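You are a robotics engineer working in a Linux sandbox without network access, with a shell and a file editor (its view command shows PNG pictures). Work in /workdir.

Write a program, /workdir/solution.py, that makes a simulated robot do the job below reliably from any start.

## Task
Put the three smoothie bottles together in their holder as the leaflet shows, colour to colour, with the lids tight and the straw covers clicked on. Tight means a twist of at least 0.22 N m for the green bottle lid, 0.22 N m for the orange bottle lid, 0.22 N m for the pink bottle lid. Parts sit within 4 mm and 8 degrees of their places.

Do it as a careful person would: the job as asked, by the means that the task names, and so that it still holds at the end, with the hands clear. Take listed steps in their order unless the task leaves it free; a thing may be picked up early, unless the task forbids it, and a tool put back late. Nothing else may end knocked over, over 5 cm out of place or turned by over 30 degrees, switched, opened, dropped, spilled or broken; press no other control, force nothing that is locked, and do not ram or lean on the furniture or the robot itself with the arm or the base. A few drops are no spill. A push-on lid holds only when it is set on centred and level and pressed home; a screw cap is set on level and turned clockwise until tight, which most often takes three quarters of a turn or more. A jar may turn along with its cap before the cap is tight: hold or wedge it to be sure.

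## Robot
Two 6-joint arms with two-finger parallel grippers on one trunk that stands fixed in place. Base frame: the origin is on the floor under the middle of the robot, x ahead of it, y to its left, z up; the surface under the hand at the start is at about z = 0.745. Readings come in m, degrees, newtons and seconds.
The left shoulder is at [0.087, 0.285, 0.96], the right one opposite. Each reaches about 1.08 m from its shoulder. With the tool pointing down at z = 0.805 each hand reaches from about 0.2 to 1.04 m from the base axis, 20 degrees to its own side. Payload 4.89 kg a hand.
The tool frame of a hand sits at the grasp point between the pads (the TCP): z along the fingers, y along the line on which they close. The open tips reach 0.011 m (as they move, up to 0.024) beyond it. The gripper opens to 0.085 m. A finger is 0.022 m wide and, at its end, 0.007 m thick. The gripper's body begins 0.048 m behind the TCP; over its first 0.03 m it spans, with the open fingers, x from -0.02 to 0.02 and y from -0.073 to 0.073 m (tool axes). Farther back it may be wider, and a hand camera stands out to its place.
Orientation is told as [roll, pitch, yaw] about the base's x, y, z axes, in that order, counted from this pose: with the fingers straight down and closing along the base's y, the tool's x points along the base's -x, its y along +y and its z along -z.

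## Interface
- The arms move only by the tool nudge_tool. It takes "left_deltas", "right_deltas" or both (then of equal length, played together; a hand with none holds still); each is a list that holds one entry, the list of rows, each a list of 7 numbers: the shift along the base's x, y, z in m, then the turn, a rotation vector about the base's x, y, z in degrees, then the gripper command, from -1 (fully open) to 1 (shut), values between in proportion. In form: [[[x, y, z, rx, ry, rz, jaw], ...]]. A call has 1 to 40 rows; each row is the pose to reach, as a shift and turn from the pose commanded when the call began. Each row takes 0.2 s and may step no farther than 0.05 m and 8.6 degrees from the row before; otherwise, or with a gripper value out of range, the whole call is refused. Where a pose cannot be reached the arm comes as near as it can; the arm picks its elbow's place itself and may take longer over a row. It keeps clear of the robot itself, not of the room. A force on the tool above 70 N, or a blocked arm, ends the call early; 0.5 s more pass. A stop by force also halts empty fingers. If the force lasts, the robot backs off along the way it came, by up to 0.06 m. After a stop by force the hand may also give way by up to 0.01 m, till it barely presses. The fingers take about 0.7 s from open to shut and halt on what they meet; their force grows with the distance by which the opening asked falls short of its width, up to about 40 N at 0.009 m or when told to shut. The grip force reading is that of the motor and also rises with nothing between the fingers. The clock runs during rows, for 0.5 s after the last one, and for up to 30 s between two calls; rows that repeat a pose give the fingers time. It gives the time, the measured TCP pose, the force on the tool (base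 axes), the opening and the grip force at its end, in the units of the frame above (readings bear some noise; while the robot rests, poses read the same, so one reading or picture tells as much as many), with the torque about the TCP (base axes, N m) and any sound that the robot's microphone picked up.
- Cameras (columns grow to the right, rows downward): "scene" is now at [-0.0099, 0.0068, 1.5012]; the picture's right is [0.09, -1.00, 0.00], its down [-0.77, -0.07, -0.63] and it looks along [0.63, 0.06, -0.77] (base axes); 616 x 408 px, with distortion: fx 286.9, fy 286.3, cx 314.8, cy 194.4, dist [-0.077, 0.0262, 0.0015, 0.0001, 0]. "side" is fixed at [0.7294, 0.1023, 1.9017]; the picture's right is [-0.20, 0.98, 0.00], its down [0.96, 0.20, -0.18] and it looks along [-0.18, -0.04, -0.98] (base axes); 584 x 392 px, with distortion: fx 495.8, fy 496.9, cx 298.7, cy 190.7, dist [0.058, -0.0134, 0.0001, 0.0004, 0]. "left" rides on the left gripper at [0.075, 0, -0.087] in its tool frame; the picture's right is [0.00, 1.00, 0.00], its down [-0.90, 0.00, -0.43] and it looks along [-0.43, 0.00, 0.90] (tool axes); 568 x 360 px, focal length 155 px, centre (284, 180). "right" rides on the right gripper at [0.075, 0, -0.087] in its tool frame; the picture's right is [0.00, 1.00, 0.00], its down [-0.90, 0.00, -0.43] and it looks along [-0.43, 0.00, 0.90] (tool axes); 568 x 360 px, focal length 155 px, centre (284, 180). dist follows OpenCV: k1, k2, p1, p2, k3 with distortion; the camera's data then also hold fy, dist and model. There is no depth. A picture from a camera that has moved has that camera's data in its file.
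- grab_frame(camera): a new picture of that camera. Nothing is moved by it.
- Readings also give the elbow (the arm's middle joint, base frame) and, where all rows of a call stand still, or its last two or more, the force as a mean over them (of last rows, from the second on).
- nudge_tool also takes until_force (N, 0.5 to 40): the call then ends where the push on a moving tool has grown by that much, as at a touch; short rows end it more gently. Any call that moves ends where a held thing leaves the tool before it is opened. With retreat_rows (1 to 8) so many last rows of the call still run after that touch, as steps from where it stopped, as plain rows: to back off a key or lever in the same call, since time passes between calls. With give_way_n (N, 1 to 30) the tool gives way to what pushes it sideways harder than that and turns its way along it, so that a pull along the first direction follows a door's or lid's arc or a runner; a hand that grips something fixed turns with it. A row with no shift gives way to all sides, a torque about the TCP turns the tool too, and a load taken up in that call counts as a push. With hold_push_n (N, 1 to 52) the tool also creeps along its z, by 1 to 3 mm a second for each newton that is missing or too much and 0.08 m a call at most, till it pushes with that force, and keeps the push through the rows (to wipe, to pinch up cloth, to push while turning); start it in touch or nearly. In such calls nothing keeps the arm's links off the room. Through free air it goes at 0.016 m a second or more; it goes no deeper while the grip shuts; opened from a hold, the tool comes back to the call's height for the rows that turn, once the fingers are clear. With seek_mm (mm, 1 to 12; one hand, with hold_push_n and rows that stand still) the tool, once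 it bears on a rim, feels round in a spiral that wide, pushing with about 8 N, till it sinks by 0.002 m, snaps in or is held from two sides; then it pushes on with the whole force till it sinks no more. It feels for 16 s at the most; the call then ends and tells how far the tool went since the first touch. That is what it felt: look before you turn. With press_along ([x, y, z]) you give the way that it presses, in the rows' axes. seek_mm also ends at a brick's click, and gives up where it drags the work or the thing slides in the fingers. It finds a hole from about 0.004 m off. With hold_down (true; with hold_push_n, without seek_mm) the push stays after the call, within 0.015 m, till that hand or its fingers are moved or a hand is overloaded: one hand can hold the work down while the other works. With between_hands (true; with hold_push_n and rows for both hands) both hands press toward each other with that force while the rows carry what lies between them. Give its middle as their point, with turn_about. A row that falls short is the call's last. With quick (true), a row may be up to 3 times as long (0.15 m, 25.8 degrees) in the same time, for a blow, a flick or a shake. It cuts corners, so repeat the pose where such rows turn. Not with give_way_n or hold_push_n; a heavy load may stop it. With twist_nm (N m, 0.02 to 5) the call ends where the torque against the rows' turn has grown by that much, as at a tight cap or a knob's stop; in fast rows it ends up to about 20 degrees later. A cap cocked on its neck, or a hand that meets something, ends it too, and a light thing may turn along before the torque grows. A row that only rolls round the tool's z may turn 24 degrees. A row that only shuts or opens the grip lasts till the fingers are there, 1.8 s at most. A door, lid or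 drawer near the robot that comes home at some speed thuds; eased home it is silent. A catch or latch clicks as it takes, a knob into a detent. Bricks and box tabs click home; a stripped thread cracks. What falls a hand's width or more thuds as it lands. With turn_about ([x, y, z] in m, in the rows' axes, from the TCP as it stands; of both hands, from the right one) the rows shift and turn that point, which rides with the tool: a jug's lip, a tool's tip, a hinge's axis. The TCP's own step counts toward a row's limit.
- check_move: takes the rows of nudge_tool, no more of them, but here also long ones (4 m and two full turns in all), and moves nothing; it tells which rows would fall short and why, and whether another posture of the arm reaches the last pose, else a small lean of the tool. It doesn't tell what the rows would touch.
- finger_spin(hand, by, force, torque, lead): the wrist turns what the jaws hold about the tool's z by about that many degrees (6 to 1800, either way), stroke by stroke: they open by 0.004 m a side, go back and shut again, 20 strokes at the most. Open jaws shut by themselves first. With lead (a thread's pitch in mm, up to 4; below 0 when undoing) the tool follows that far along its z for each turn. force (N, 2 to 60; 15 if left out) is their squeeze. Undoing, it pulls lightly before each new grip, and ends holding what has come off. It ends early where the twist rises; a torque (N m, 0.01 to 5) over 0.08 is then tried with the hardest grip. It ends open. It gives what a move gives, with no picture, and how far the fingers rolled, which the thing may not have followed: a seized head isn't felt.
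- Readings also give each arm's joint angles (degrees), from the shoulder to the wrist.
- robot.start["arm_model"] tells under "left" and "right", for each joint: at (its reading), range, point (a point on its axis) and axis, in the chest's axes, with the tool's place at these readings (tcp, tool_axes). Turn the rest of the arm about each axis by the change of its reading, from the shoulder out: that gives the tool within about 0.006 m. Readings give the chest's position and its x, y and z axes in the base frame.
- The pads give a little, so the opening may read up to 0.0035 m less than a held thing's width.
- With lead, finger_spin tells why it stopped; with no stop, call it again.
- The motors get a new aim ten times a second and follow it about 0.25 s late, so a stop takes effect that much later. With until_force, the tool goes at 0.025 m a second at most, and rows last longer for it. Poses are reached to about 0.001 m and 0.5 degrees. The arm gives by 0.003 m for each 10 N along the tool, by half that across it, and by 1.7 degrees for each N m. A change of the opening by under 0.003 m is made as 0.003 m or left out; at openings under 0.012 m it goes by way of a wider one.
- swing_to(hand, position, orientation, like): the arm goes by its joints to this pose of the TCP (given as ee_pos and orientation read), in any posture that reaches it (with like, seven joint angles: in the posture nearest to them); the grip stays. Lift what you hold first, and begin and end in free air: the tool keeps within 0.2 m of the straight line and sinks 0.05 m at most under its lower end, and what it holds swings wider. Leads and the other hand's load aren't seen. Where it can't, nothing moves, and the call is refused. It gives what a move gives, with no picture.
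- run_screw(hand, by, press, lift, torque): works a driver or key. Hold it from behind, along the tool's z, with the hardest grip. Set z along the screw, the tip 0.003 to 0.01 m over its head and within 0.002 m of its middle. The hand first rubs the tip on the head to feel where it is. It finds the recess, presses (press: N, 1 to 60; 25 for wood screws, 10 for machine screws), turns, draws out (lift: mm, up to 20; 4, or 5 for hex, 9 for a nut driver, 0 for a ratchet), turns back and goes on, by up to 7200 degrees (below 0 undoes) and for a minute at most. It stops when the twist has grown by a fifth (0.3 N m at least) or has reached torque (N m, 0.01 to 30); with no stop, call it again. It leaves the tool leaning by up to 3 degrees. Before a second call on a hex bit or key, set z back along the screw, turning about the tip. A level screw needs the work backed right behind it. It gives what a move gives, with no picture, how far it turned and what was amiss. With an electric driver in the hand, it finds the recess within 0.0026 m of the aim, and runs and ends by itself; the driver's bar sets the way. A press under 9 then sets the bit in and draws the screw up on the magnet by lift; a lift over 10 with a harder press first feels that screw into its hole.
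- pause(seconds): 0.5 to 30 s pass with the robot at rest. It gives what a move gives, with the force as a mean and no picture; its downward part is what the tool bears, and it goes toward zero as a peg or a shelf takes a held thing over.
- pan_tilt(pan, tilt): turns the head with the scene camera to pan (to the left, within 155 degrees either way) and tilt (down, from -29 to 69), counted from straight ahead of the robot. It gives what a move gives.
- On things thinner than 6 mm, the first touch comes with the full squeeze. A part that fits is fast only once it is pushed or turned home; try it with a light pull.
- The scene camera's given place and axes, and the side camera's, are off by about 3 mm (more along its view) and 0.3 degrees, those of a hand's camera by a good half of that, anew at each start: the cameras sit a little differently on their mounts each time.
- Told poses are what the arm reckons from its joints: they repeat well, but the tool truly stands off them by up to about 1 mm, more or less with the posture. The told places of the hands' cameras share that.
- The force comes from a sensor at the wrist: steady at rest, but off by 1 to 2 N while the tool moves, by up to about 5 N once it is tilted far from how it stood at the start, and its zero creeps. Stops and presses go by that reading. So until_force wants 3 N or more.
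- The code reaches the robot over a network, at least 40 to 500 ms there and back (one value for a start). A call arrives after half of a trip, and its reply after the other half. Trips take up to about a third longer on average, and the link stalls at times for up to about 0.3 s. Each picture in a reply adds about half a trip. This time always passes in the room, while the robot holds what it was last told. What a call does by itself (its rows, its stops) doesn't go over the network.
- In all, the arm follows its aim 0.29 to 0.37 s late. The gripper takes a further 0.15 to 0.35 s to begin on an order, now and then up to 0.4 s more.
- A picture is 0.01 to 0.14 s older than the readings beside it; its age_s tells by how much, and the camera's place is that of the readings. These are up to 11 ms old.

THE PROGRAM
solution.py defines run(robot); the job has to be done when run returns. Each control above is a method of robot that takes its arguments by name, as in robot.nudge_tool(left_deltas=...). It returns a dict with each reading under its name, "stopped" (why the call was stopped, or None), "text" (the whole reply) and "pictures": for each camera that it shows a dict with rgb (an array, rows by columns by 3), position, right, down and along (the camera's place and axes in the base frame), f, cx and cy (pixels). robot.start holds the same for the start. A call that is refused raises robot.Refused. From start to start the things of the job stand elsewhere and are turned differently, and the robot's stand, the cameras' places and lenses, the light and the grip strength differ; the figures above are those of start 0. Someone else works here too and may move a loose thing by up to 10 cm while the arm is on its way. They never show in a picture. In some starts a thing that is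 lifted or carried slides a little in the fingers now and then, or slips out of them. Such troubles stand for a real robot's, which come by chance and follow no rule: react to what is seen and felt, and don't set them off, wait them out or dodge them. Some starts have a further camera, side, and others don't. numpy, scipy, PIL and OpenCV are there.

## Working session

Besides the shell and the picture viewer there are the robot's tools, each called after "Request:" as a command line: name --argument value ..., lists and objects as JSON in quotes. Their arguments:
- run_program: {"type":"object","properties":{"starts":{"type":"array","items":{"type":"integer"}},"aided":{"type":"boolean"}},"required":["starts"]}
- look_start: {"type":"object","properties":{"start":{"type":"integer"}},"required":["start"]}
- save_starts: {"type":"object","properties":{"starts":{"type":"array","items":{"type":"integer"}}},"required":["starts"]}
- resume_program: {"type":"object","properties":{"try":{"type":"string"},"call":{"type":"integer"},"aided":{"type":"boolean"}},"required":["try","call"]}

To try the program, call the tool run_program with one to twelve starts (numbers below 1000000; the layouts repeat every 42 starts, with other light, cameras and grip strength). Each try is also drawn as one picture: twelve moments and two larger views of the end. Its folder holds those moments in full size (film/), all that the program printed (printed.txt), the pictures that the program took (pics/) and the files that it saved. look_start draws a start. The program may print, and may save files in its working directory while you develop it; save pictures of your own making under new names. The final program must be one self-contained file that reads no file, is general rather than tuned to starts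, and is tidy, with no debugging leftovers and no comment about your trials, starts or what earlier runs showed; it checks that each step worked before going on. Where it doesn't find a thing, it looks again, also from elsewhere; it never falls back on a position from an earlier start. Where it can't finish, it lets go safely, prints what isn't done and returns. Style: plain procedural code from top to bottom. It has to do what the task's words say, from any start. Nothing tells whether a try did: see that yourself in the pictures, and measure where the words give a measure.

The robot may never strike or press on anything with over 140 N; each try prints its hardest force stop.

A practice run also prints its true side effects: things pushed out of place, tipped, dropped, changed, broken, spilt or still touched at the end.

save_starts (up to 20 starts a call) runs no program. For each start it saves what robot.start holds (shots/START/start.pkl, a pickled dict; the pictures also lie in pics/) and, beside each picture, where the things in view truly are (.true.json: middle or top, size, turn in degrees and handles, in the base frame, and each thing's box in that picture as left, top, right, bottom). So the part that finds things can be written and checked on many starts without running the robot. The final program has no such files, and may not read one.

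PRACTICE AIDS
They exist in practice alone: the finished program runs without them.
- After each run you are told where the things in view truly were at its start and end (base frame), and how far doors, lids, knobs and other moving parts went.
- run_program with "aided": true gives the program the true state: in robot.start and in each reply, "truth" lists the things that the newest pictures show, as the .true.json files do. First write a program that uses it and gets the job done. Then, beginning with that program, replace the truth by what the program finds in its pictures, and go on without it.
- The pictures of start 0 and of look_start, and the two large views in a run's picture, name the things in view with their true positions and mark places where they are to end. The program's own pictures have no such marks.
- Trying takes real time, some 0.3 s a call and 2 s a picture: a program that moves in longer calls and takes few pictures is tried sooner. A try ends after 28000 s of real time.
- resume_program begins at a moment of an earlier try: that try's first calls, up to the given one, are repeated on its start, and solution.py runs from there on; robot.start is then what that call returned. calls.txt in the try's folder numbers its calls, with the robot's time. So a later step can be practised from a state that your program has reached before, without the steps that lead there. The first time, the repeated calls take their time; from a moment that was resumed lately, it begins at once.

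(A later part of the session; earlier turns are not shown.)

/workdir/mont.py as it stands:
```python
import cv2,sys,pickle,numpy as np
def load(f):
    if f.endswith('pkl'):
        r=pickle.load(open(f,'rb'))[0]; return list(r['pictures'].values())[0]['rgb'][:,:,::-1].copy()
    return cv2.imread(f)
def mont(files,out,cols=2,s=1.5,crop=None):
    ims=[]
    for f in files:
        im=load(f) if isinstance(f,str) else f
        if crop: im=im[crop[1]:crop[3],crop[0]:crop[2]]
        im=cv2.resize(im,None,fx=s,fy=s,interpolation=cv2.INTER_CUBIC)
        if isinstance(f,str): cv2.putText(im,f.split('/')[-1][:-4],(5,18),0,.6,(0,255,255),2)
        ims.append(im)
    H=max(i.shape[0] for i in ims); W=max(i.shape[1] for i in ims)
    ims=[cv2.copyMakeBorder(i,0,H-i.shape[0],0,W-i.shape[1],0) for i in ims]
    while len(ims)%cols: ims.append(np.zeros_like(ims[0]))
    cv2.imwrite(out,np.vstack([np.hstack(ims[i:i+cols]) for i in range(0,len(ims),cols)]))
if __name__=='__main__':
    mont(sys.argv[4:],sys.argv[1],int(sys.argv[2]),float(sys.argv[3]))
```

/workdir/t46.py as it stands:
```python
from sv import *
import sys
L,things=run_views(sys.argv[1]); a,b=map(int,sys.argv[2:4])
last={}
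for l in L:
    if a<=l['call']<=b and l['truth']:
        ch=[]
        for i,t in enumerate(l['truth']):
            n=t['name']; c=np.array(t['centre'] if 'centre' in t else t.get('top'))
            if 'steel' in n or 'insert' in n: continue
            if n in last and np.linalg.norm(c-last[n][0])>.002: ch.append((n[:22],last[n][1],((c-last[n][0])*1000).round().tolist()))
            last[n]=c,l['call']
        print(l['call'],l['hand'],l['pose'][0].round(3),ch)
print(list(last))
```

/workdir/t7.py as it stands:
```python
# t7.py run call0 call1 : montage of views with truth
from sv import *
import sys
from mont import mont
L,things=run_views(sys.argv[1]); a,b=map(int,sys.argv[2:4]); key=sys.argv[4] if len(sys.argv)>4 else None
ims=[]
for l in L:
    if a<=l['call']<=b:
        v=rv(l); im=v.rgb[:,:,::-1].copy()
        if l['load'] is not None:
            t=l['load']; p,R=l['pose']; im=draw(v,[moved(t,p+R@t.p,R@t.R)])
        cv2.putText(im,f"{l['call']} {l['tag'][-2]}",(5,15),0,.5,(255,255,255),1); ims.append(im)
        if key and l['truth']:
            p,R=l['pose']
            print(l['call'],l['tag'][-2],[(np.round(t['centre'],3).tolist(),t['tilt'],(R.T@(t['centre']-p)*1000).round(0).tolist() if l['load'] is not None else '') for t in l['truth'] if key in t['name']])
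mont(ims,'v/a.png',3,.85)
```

```bash
cd /workdir && python t46.py 025_start143 500 1000 2>&1 | grep -v '\[\]$' | grep -i "holder\|bottle\|board\|carrier\|caddy" | cut -c1-330 | head -20; grep -v '  text' runs/025_start143/log.txt | sed -n 205,290p | cut -c1-160
```

```text
744 left [0.643 0.23  0.915] [('bottle leaflet', 662, [2.0, 0.0, 0.0])]
['green smoothie bottle', 'orange smoothie bottle', 'pink smoothie bottle', 'green bottle lid', 'green straw cover', 'orange bottle lid', 'orange straw cover', 'pink bottle lid', 'pink straw cover', 'cork board', 'bottle holder', 'green towel', 'bottle leaflet']
 557 1092.0 studied straw None left 4 [0.4926 0.1799 0.761 ] 90 0.65 dz 1.3
 559 1095.7 before grasp straw [-0.5  5.   0. ] 0.68 lean 30 0.024
 562 1102.4 gripped straw 0.0081 39.5 [-0.4, -0.5, 1.7]
 565 1109.0 RELEASE straw [0.452 0.106 0.975] 60
 567 1112.1 SETBACK advance straw green the left arm was stopped on its way | None
 567 1112.1 > advance straw green
 567 1112.1 LOST straw [0.451 0.106 0.975]
 584 1137.1 holder [-0.7 -0.4  0. ] -1.8 0.39
 593 1157.0 holder [0.5 0.4 0. ] -1.6 0.41
 593 1157.0 at seat straw end 4 [ 4.3 -0.9  0. ] 0.0 0.07
 593 1157.0 found straw None [0.618 0.18  0.761] 90 0.58 candidates
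 593 1157.0 > advance straw green
 601 1181.2 studied straw None left 4 [0.5567 0.0211 0.841 ] 0 0.6 dz -1.4
 603 1183.1 before grasp straw [0.4 0.2 0. ] 0.71 lean 0 0.024
 606 1189.5 gripped straw 0.0075 39.9 [0.0, 0.0, 0.8]
 610 1195.4 holder [-0.3 -0.2  0. ] -1.7 0.45
 610 1195.4 aim straw [0.416  0.1063 0.8925] 0.85 [-0.1 -0.4  0. ] -0.1
 615 1212.0 lowered straw (0, 0) True -0.1 [-0.5, 0.0, 1.6]
 619 1216.6 at seat straw end 1 [-1.6  0.5  0. ] 0.0 0.88
 619 1216.6 > advance straw orange
 628 1235.4 studied straw None right 4 [ 0.5564 -0.0353  0.841 ] 0 0.57 dz 0.5
 630 1237.2 before grasp straw [-0.6  0.4  0. ] 0.64 lean 0 0.024
 633 1243.5 gripped straw 0.0075 40.0 [-1.0, 0.0, 0.6]
 637 1249.7 holder [-0.1 -1.2  0. ] -2.0 0.31
 637 1249.7 aim straw [0.4137 0.0214 0.8925] 0.29 [ 0.3 -0.1  0. ] -0.3
 641 1254.1 holder [-0.1 -0.1  0. ] -2.1 0.33
 643 1256.5 holder [-0.4 -0.8  0. ] -2.2 0.32
 643 1256.5 aim straw [0.4126 0.0188 0.8925] 0.56 [-0.6 -1.3  0. ] -0.1
 649 1274.6 lowered straw (0, 0) True -0.1 [-0.8, 0.5, 0.7]
 653 1279.3 at seat straw end 1 [-0.2  2.1  0. ] 0.0 0.88
 653 1279.3 > advance straw pink
 662 1298.6 studied straw None left 4 [0.6182 0.1792 0.761 ] 90 0.66 dz -0.5
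 664 1302.7 before grasp straw [ 1.8 -0.9  0. ] 0.57 lean 30 0.024
 667 1309.5 gripped straw 0.0075 39.7 [-2.6, -0.9, 2.1]
 671 1314.6 holder [0.3 2.  0. ] -1.5 0.28
 671 1314.6 aim straw [ 0.4116 -0.0635  0.8925] 0.78 [2.  2.1 0. ] 0.7
 676 1325.1 lowered straw (0, 0) True 110.2 [-0.7, -0.4, 0.4]
 679 1332.1 lowered straw (1.5, 0) True 109.8 [0.1, 0.0, 0.3]
 684 1341.5 lowered straw (-1.5, 0) True 110.0 [-0.7, 0.0, -0.2]
 688 1349.8 lowered straw (0, 1.4) True 109.7 [-0.9, -0.2, 1.2]
 691 1356.8 lowered straw (0, -1.4) True 109.6 [-0.4, 0.3, 0.3]
 696 1366.3 lowered straw (3, 0) True 109.5 [-0.1, 0.1, 0.2]
 699 1372.6 lowered straw (-3, 0) True 121.7 [0.0, -0.3, -0.3]
 703 1380.8 lowered straw (1.5, 1.5) True 109.7 [-0.3, 0.0, 0.6]
 706 1387.8 lowered straw (-1.5, -1.5) True 110.1 [-0.2, 0.2, -1.4]
 709 1394.8 lowered straw (1.5, -1.5) True 109.5 [0.2, -0.1, 1.1]
 714 1404.2 lowered straw (-1.5, 1.5) True 109.4 [-0.6, 0.4, 0.9]
 719 1413.7 lowered straw (4.5, 0) True 109.5 [-0.1, -0.3, 0.7]
 722 1420.0 lowered straw (-4.5, 0) True 121.5 [-0.3, 0.1, -0.7]
 725 1427.3 lowered straw (0, 2.8) True 109.3 [-0.2, 0.1, 0.8]
 728 1434.2 lowered straw (0, -2.8) True 109.3 [-0.8, -0.3, 0.9]
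 731 1441.2 lowered straw (6.5, 0) True 109.3 [0.0, 0.1, 0.5]
 736 1450.0 lowered straw (-6.5, 0) True 121.2 [-0.1, -0.3, 0.4]
 737 1451.3 SETBACK advance straw pink the straw does not go in | None
 737 1451.3 > advance straw pink
 739 1462.1 set down 0.1
 750 1481.0 studied straw None left 4 [0.6187 0.1809 0.7604] 82 0.66 dz -0.1
 752 1483.8 before grasp straw [-0.9 -0.2  0. ] 0.76 lean 22 0.024
 755 1490.6 gripped straw 0.0081 40.1 [-0.9, -0.5, 1.1]
 759 1497.1 holder [-0.4  0.3  0. ] -2.1 0.3
 759 1497.1 aim straw [ 0.4089 -0.0656  0.8925] 0.34 [-2.1 -1.9  0. ] -0.6
 764 1513.8 lowered straw (0, 0) False -3.9 [-2.2, -0.4, 0.7]
 768 1518.5 at seat straw end 1 [0.8 1.4 0. ] 0.0 0.44
 768 1518.5 > advance cover green
 777 1538.0 studied cover green right 4 [ 0.3981 -0.3452  0.7709] 89 0.88 dz -0.1
 779 1542.4 before grasp cover [ 0.1 -0.   0. ] 0.94 lean 38 0.043
 782 1548.6 gripped cover 0.026 39.4 [-1.1, -1.2, 1.7]
 786 1558.8 set down -0.3
 789 1563.6 > advance cover green
 797 1577.7 studied cover green right 4 [ 0.3942 -0.3199  0.779 ] 0 0.88 dz 0.9
 799 1579.9 before grasp cover [-0.3  0.2  0. ] 0.93 lean 0 0.043
 802 1586.0 gripped cover 0.0265 39.7 [-1.3, -0.6, 0.6]
 805 1590.2 RELEASE cover [ 0.404 -0.27   0.979] 0
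 807 1593.6 SETBACK advance cover green the right arm was stopped on its way | None
 807 1593.6 > advance cover green
 807 1593.6 LOST cover [ 0.404 -0.27   0.979]
 825 1622.7 holder [ 0.5 -0.1  0. ] -1.8 0.33
 834 1641.6 holder [0.1 0.1 0. ] -1.7 0.34
 834 1641.6 at seat cover 4 [  2.1  -0.8 -18.7] 9.7 0.15
 834 1641.6 found cover green [ 0.404 -0.27   0.779] 0 0.78 candidates
 834 1641.6 > advance cover green
 843 1661.5 studied cover green right 4 [ 0.4044 -0.2703  0.779 ] 0 0.88 dz 0.0
 845 1663.5 before grasp cover [-0.7  0.2  0. ] 0.91 lean 0 0.043
 848 1670.1 gripped cover 0.0268 40.9 [-1.2, 0.1, 0.9]
 851 1675.3 SETBACK advance cover green the right arm was stopped on its way | stopped in row 14 (right hand): the held thing left the tool; the commanded pose 
 851 1675.3 > advance cover green
```

```bash
cd /workdir && grep -v '  text' runs/025_start143/log.txt | sed -n 290,380p | cut -c1-160; python t46.py 025_start143 840 1300 2>&1 | grep -v '\[\]$' | cut -c1-300 | head -40
```

```text
 851 1675.3 > advance cover green
 851 1675.3 LOST cover [ 0.438 -0.104  0.979]
 869 1703.5 holder [ 0.2 -0.4  0. ] -1.8 0.35
 878 1722.1 holder [-0.2  0.2  0. ] -1.7 0.34
 878 1722.1 at seat cover 4 [  0.9  -1.6 -18.2] 5.1 0.15
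 878 1722.1 found cover green [ 0.426 -0.144  0.779] 0 0.74 candidates
 878 1722.1 > advance cover orange
 887 1744.3 studied cover orange right 4 [ 0.3138 -0.0288  0.7716] 87 0.65 dz -0.1
 889 1748.7 before grasp cover [-1.7  0.6  0. ] 0.69 lean 0 0.043
 892 1754.9 gripped cover 0.026 39.9 [-0.4, 0.1, 1.2]
 896 1762.5 set down 2.5
 899 1767.1 > advance cover orange
 907 1782.0 studied cover orange right 4 [ 0.3764 -0.2613  0.7706] 89 0.83 dz -0.1
 909 1784.8 before grasp cover [ 0.4 -0.6  0. ] 0.96 lean 30 0.043
 912 1792.3 gripped cover 0.026 40.1 [-0.9, -0.2, 2.5]
 916 1802.5 set down 0.4
 919 1807.1 > advance cover orange
 927 1822.8 studied cover orange right 4 [ 0.374  -0.2595  0.779 ] 0 0.89 dz 0.7
 929 1825.0 before grasp cover [0.2 0.1 0. ] 0.99 lean 0 0.043
 932 1831.0 gripped cover 0.0268 40.2 [-0.8, 0.0, 1.0]
 936 1839.0 in hand cover 1.2 6.1 0.61
 936 1839.0 holder [-0.5 -2.   0. ] -2.1 0.33
 936 1839.0 aim cover [0.4126 0.0186 0.8925] 0.49 [-0.8 -2.8  0. ] -0.3
 939 1846.2 lowered cover (0, 0) True 0.8 [-0.3, 0.9, 1.8]
 940 1849.2 press 20 0 0.9201 [-2.1, 1.7, 18.9] [0.0, 0.1, -0.03]
 944 1855.2 > advance cover pink
 952 1871.6 studied cover pink right 4 [ 0.6493 -0.2504  0.7587] 89 0.83 dz 0.9
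 954 1875.4 before grasp cover [-0.5 -0.1  0. ] 0.87 lean 30 0.043
 957 1882.1 gripped cover 0.0268 39.7 [0.0, 1.5, 0.4]
 961 1892.9 set down 1.4
 964 1897.6 > advance cover pink
 972 1912.2 studied cover pink right 4 [ 0.5745 -0.2599  0.779 ] 0 0.9 dz 0.5
 974 1914.4 before grasp cover [-0. -0.  0.] 0.93 lean 0 0.043
 977 1920.5 gripped cover 0.0268 39.5 [-0.8, -0.4, 0.8]
 981 1926.5 in hand cover 0.4 0.7 0.73
 981 1926.5 holder [ 0.3 -0.2  0. ] -2.3 0.28
 981 1926.5 aim cover [ 0.41   -0.0644  0.8925] 0.51 [0.2 1.  0. ] -0.3
 985 1935.3 lowered cover (0, 0) True 0.7 [-0.2, 0.3, 2.2]
 986 1938.2 press 20 0 0.9204 [-1.7, -2.5, 19.8] [-0.06, -0.04, -0.01]
 990 1944.2 > advance cover green
 998 1961.0 studied cover green right 4 [ 0.4259 -0.1457  0.779 ] 0 0.9 dz 0.1
1000 1964.4 before grasp cover [-1.1  1.7  0. ] 0.75 lean 45 0.043
1003 1971.2 gripped cover 0.0268 40.3 [-0.7, -0.2, 2.1]
1007 1978.5 set down -0.2
1010 1983.8 > advance cover green
1018 1997.7 studied cover green right 4 [ 0.4542 -0.2595  0.779 ] 0 0.89 dz -0.4
1020 1999.8 before grasp cover [0.3 0.  0. ] 0.89 lean 0 0.043
1023 2005.8 gripped cover 0.0268 39.6 [-0.4, 0.1, 1.5]
1027 2012.9 in hand cover 0.6 5.0 0.71
1027 2012.9 holder [3.5 3.9 0. ] -1.1 0.1
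1031 2017.5 holder [  3.4 -17.8   0. ] -0.8 0.29
1033 2019.9 in hand cover 1.0 3.0 0.79
1033 2019.9 holder [ 0.1 -0.2  0. ] -1.1 0.33
1033 2019.9 aim cover [0.4181 0.087  0.8925] 0.77 [0.3 0.5 0. ] -0.3
1036 2027.1 lowered cover (0, 0) True 0.4 [0.2, -0.3, 2.3]
1037 2030.0 press 20 0 0.92 [-1.8, -0.2, 19.1] [0.05, 0.0, -0.01]
1041 2035.6 > park left
1041 2035.6 > park right
854 left [0.41 0.46 1.1 ] [('green straw cover', 849, [21.0, 125.0, 0.0])]
901 right [ 0.381 -0.248  0.844] [('orange straw cover', 893, [61.0, -232.0, 0.0])]
921 right [ 0.383 -0.25   0.852] [('orange straw cover', 913, [-2.0, 2.0, 9.0])]
936 right [0.488 0.03  0.977] [('orange straw cover', 933, [114.0, 289.0, 179.0])]
946 right [ 0.619 -0.268  0.831] [('orange straw cover', 936, [-75.0, -9.0, -37.0])]
966 right [ 0.584 -0.25   0.852] [('pink straw cover', 958, [-75.0, -9.0, 20.0])]
981 right [ 0.483 -0.05   0.977] [('pink straw cover', 978, [-90.0, 210.0, 178.0])]
992 right [ 0.509 -0.063  1.042] [('pink straw cover', 981, [-73.0, -15.0, -36.0])]
1012 right [ 0.465 -0.27   0.853] [('green smoothie bottle', 1004, [3.0, -18.0, 0.0]), ('orange smoothie bottle', 1004, [5.0, -19.0, 0.0]), ('pink smoothie bottle', 1004, [6.0, -19.0, 0.0]), ('green bottle lid', 1004, [3.0, -18.0, 0.0]), ('green straw cover', 1004, [28.0, -115.0, 0.0]), ('orange bot
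1027 right [0.488 0.083 0.977] [('green straw cover', 1024, [33.0, 341.0, 178.0])]
1029 right [ 0.483 -0.041  1.1  ] [('green straw cover', 1027, [-5.0, -123.0, 123.0])]
1031 right [0.483 0.079 1.1  ] [('green straw cover', 1029, [0.0, 120.0, 0.0])]
1033 right [0.492 0.086 0.977] [('green straw cover', 1031, [10.0, 7.0, -123.0])]
['green smoothie bottle', 'orange smoothie bottle', 'pink smoothie bottle', 'green bottle lid', 'green straw cover', 'orange bottle lid', 'orange straw cover', 'pink bottle lid', 'pink straw cover', 'bottle holder', 'green towel', 'bottle leaflet', 'cork board']
```

```bash
cd /workdir && grep -n "^100[0-9] \|^101[0-2] " runs/025_start143/log.txt | cut -c1-260; sed -n 1000,1014p runs/025_start143/calls.txt | cut -c1-220; python t7.py 025_start143 992 1018 "green straw cover" | cut -c1-200
```

```text
339:1000 1964.4 before grasp cover [-1.1  1.7  0. ] 0.75 lean 45 0.043
340:1003 1971.2 gripped cover 0.0268 40.3 [-0.7, -0.2, 2.1]
341:1007 1978.5 set down -0.2
342:1010 1983.8 > advance cover green
1000 1964.6 s grab_frame
1001 1967.1 s nudge_tool
1002 1969.5 s nudge_tool
1003 1971.2 s nudge_tool
1004 1971.4 s grab_frame
1005 1972.8 s nudge_tool
1006 1975.6 s nudge_tool
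1007 1978.5 s nudge_tool
1008 1980.0 s nudge_tool
1009 1981.5 s nudge_tool
1010 1983.8 s nudge_tool
1011 1986.3 s nudge_tool
1012 1986.5 s grab_frame
1013 1990.1 s nudge_tool
1014 1990.3 s grab_frame
992 views_round [([0.425, -0.145, 0.779], 0, '')]
994 views_round [([0.425, -0.145, 0.779], 0, '')]
996 views_round [([0.425, -0.145, 0.779], 0, '')]
998 views_round [([0.425, -0.145, 0.779], 0, '')]
1000 grip [([0.425, -0.145, 0.779], 0, '')]
1004 take [([0.426, -0.144, 0.779], 0, [0.0, -1.0, 20.0])]
1012 views_round [([0.454, -0.259, 0.779], 0, '')]
1014 views_round [([0.454, -0.259, 0.779], 0, '')]
1016 views_round [([0.454, -0.259, 0.779], 0, '')]
1018 views_round [([0.454, -0.259, 0.779], 0, '')]
```

View /workdir/v/a.png

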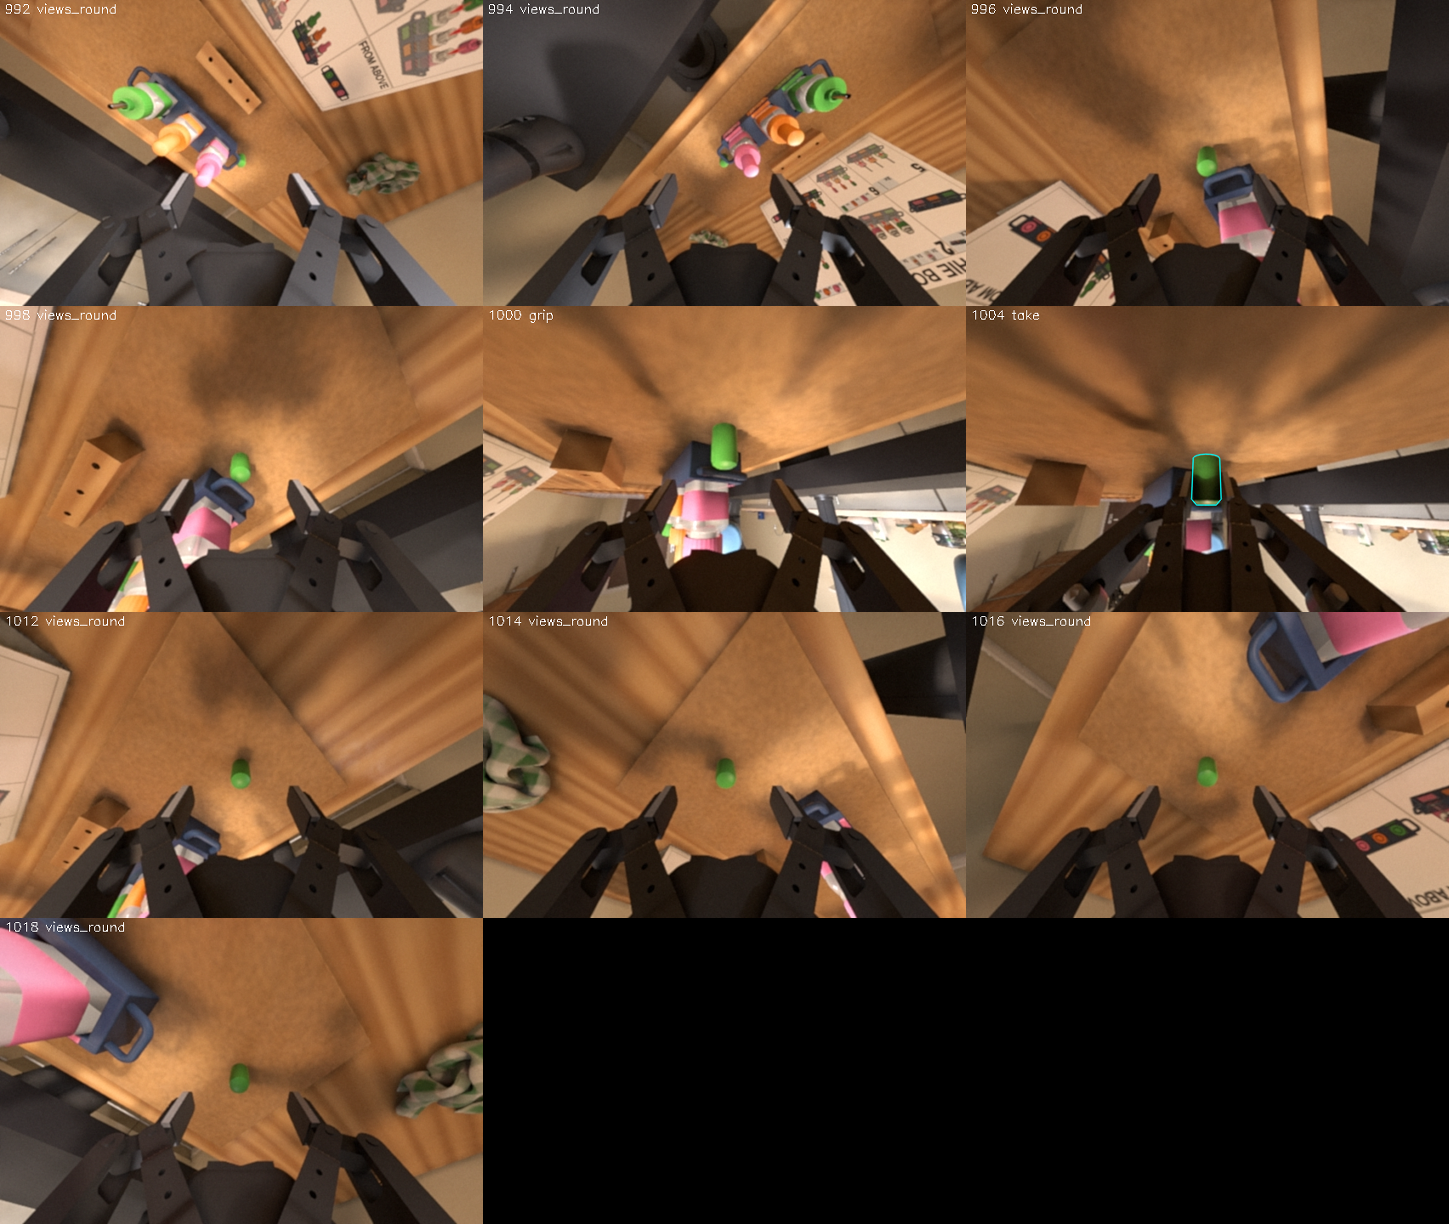

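```bash
cd /workdir && for s in 136:586:600 139:899:912 140:584:597; do IFS=: read a b c <<<$s; echo == $a; awk -v b=$b -v c=$c '$1>=b && $1<=c' runs/025_start$a/log.txt | cut -c1-330; done; grep -l "pull_holder" runs/025_start*/log.txt; ls runs/025_start136; ls runs/025_start136/pics | head -3
```

```text
== 136
 588 1114.3 at seat straw end 1 [-0.6  1.   0. ] 0.0 0.81
 588 1114.3 FORCED PULL cover
 588 1114.3 > pull_holder
 591 1122.3 before grasp lid [0.4 1.  0. ] 0.5 lean 0 0.068
 594 1128.4 gripped lid 0.0513 27.3 [-1.2, -0.4, 1.1]
 598 1135.7 SETBACK pull_holder the left arm fell short of a pose | None
 598 1135.7 > advance cover green
== 139
 901 1869.3 at seat straw end 1 [-1.8 -0.6  0. ] 0.0 0.83
 901 1869.3 > pull_holder
 903 1872.9 before grasp lid [1.8 0.5 0. ] 0.46 lean 0 0.068
 906 1878.8 gripped lid 0.0513 23.1 [0.5, 0.4, 0.2]
 910 1885.9 SETBACK pull_holder the right arm fell short of a pose | None
 910 1885.9 > advance straw orange
== 140
 586 1321.6 at seat straw end 1 [-1.5  0.2  0. ] 0.0 0.88
 586 1321.6 FORCED PULL cover
 586 1321.6 > pull_holder
 588 1324.7 before grasp lid [ 1.3 -0.7  0. ] 0.46 lean 0 0.068
 591 1332.4 gripped lid 0.052 39.2 [0.4, -1.0, 3.0]
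 595 1340.9 SETBACK pull_holder the right arm fell short of a pose | None
 595 1340.9 > advance cover green
runs/025_start128/log.txt
runs/025_start135/log.txt
runs/025_start136/log.txt
runs/025_start138/log.txt
runs/025_start139/log.txt
runs/025_start140/log.txt
runs/025_start141/log.txt
runs/025_start143/log.txt
calls.txt
film
film.png
log.txt
pics
printed.txt
solution.py
states.pkl
views.pkl
000_left.json
000_left.png
000_right.json
```

```bash
cd /workdir && awk '$1>=560 && $1<=1100' runs/025_start139/log.txt | grep -v '  text\|lowered' | cut -c1-170
```

```text
 560 1043.0 RELEASE straw [ 0.684 -0.049  0.902] 0
 562 1045.8 SETBACK advance straw orange the right arm was stopped on its way | None
 562 1045.8 > advance straw orange
 562 1045.8 LOST straw [ 0.684 -0.049  0.902]
 580 1073.1 holder [0.8 0.5 0. ] -1.1 0.44
 588 1087.4 holder [-0.8 -0.4  0. ] -0.5 0.46
 588 1087.4 at seat straw end 4 [ 1.  -1.6  0. ] 0.0 0.08
 588 1087.4 found straw None [ 0.707 -0.138  0.761] 90 0.45 candidates
 588 1087.4 found straw None [ 0.712 -0.16   0.768] 85 0.42 candidates
 588 1087.4 > advance straw orange
 596 1112.2 studied straw None right 4 [ 0.7071 -0.1398  0.761 ] 90 0.45 dz 2.4
 605 1135.3 studied straw None left 4 [ 0.7063 -0.1391  0.761 ] 90 0.41 dz 0.6
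 614 1159.4 studied straw None right 4 [ 0.706  -0.1401  0.761 ] 90 0.47 dz 0.9
 623 1181.7 studied straw None left 4 [ 0.7069 -0.1396  0.761 ] 90 0.39 dz 1.5
 623 1181.7 SETBACK advance straw orange there is no room to take the straw | None
 623 1181.7 > advance straw pink
 632 1203.8 studied straw None right 4 [ 0.7064 -0.1411  0.761 ] 90 0.48 dz 2.9
 641 1227.1 studied straw None left 4 [ 0.7074 -0.1406  0.761 ] 90 0.39 dz 1.1
 650 1250.9 studied straw None right 4 [ 0.7064 -0.1416  0.761 ] 90 0.47 dz 2.8
 659 1275.1 studied straw None left 4 [ 0.7062 -0.1377  0.761 ] 90 0.39 dz 1.0
 659 1275.1 SETBACK advance straw pink there is no room to take the straw | None
 659 1275.1 > advance straw pink
 668 1298.7 studied straw None right 4 [ 0.7074 -0.1411  0.761 ] 90 0.45 dz 2.9
 677 1321.5 studied straw None left 4 [ 0.707  -0.1393  0.761 ] 90 0.4 dz 1.4
 686 1345.6 studied straw None right 4 [ 0.7069 -0.1396  0.761 ] 90 0.46 dz 2.2
 695 1368.1 studied straw None left 4 [ 0.7063 -0.1367  0.761 ] 90 0.41 dz 1.7
 695 1368.1 SETBACK advance straw pink there is no room to take the straw | None
 695 1368.1 > advance straw pink
 704 1390.0 studied straw None right 4 [ 0.7065 -0.1379  0.761 ] 90 0.44 dz 1.9
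 713 1412.9 studied straw None left 4 [ 0.7067 -0.1393  0.761 ] 90 0.4 dz 1.3
 722 1436.7 studied straw None right 4 [ 0.7065 -0.1387  0.761 ] 90 0.46 dz 1.2
 731 1459.1 studied straw None left 4 [ 0.7071 -0.1403  0.761 ] 90 0.41 dz 0.6
 731 1459.1 SETBACK advance straw pink there is no room to take the straw | None
 731 1459.1 > advance straw orange
 740 1481.1 studied straw None right 4 [ 0.7073 -0.1406  0.761 ] 90 0.45 dz 1.9
 749 1504.0 studied straw None left 4 [ 0.7072 -0.14    0.761 ] 90 0.39 dz 0.9
 758 1529.6 studied straw None right 4 [ 0.7075 -0.142   0.761 ] 90 0.43 dz 1.5
 767 1553.8 studied straw None left 4 [ 0.7072 -0.1401  0.761 ] 90 0.39 dz 1.0
 767 1553.8 SETBACK advance straw orange there is no room to take the straw | None
 767 1553.8 > advance straw orange
 776 1575.7 studied straw None right 4 [ 0.7067 -0.1402  0.761 ] 90 0.47 dz 2.4
 785 1598.6 studied straw None left 4 [ 0.7069 -0.139   0.761 ] 90 0.4 dz 0.6
 794 1622.2 studied straw None right 4 [ 0.707  -0.1393  0.761 ] 90 0.45 dz 2.2
 803 1644.7 studied straw None left 4 [ 0.7063 -0.138   0.761 ] 90 0.42 dz 0.5
 803 1644.7 SETBACK advance straw orange there is no room to take the straw | None
 803 1644.7 > advance straw orange
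 812 1666.8 studied straw None right 4 [ 0.7066 -0.1382  0.761 ] 90 0.46 dz 1.8
 821 1689.8 studied straw None left 4 [ 0.7069 -0.1396  0.761 ] 90 0.41 dz 0.3
 830 1713.7 studied straw None right 4 [ 0.7065 -0.138   0.761 ] 90 0.45 dz 1.9
 839 1736.0 studied straw None left 4 [ 0.7072 -0.1403  0.761 ] 90 0.42 dz 1.3
 839 1736.0 SETBACK advance straw orange there is no room to take the straw | None
 839 1736.0 > advance straw pink
 848 1758.1 studied straw None right 4 [ 0.7071 -0.1404  0.761 ] 90 0.46 dz 1.4
 857 1781.0 studied straw None left 4 [ 0.7065 -0.1387  0.761 ] 90 0.41 dz 1.2
 866 1806.4 studied straw None right 4 [ 0.7113 -0.1561  0.761 ] 90 0.43 dz 2.8
 868 1809.7 before grasp straw [ 0.9 -3.2  0. ] 0.46 lean 45 0.024
 871 1816.0 gripped straw 0.0 18.6 [-0.8, -0.9, -0.9]
 872 1817.5 SETBACK advance straw pink the fingers did not get the straw | None
 872 1817.5 > advance straw pink
 881 1831.1 studied straw None right 4 [ 0.7068 -0.1407  0.761 ] 90 0.47 dz 2.4
 883 1834.9 before grasp straw [-1.3 -2.2  0. ] 0.42 lean 30 0.024
 886 1841.0 gripped straw 0.0076 22.8 [-0.7, -1.1, 0.0]
 890 1847.1 holder [-0.5 -0.4  0. ] -1.3 0.36
 890 1847.1 aim straw [ 0.6109 -0.1161  0.8925] 0.72 [-0.6 -0.8  0. ] -0.8
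 901 1869.3 at seat straw end 1 [-1.8 -0.6  0. ] 0.0 0.83
 901 1869.3 > pull_holder
 903 1872.9 before grasp lid [1.8 0.5 0. ] 0.46 lean 0 0.068
 906 1878.8 gripped lid 0.0513 23.1 [0.5, 0.4, 0.2]
 910 1885.9 SETBACK pull_holder the right arm fell short of a pose | None
 910 1885.9 > advance straw orange
 928 1914.7 holder [1.3 1.1 0. ] -0.8 0.46
 936 1928.8 holder [-0.6 -0.3  0. ] -0.8 0.45
 936 1928.8 at seat straw end 4 [-0.2 -2.4  0. ] 0.0 0.02
 936 1928.8 found straw None [0.689 0.016 0.761] 90 0.51 candidates
 936 1928.8 > advance straw orange
 945 1960.8 studied straw None left 4 [0.6894 0.0171 0.7673] 94 0.39 dz -4.4
 947 1964.6 before grasp straw [ 0.1 -1.6  0. ] 0.47 lean 49 0.024
 950 1970.0 gripped straw 0.0081 22.4 [-1.2, -2.6, 3.1]
 954 1975.9 holder [1.5 0.2 0. ] -1.1 0.38
 954 1975.9 aim straw [ 0.6104 -0.0302  0.8925] 0.43 [-2.  -0.4  0. ] -0.3
1022 2106.9 SETBACK advance straw orange the straw does not go in | None
1022 2106.9 > advance straw orange
1025 2118.2 set down 7.0
1037 2137.7 studied straw None left 4 [ 0.6335 -0.1339  0.7805] 90 0.06 dz 0.0
1037 2137.7 found straw None [0.761 0.026 0.841] 0 0.42 candidates
1037 2137.7 SETBACK advance straw orange the straw is not where it was | None
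1037 2137.7 > advance straw orange
1046 2156.3 studied straw None left 4 [0.7567 0.0268 0.8411] 3 0.25 dz 1.0
1048 2157.9 before grasp straw [-0.5 -2.3  0. ] 0.25 lean 3 0.024
1051 2163.9 gripped straw 0.0 17.1 [0.1, -0.8, 1.9]
1052 2165.2 SETBACK advance straw orange the fingers did not get the straw | None
1052 2165.2 > advance cover green
1062 2184.8 studied cover green right 4 [ 0.7007 -0.3177  0.7707] 91 0.9 dz 0.8
1064 2187.2 before grasp cover [ 0.4 -0.7  0. ] 0.98 lean 30 0.043
1067 2193.0 gripped cover 0.0259 22.7 [2.2, 0.0, 1.3]
1071 2202.3 set down -0.1
1074 2207.2 > advance cover green
1082 2221.2 studied cover green right 4 [ 0.6966 -0.3112  0.779 ] 0 0.91 dz 0.6
1084 2223.0 before grasp cover [-0.1 -0.1  0. ] 0.95 lean 0 0.043
1087 2229.0 gripped cover 0.0265 22.5 [0.5, -0.4, -0.4]
1091 2234.9 in hand cover 0.0 2.3 0.73
1091 2234.9 holder [-2.6 -0.2  0. ] -0.3 0.46
1091 2234.9 aim cover [0.6122 0.0548 0.8925] 0.66 [-3.3 -0.6  0. ] 0.8
1092 2236.7 RELEASE cover [0.613 0.055 0.99 ] 0
1094 2239.6 SETBACK advance cover green the right arm was stopped on its way | None
1094 2239.6 > advance cover green
1094 2239.6 LOST cover [0.613 0.055 0.99 ]
```

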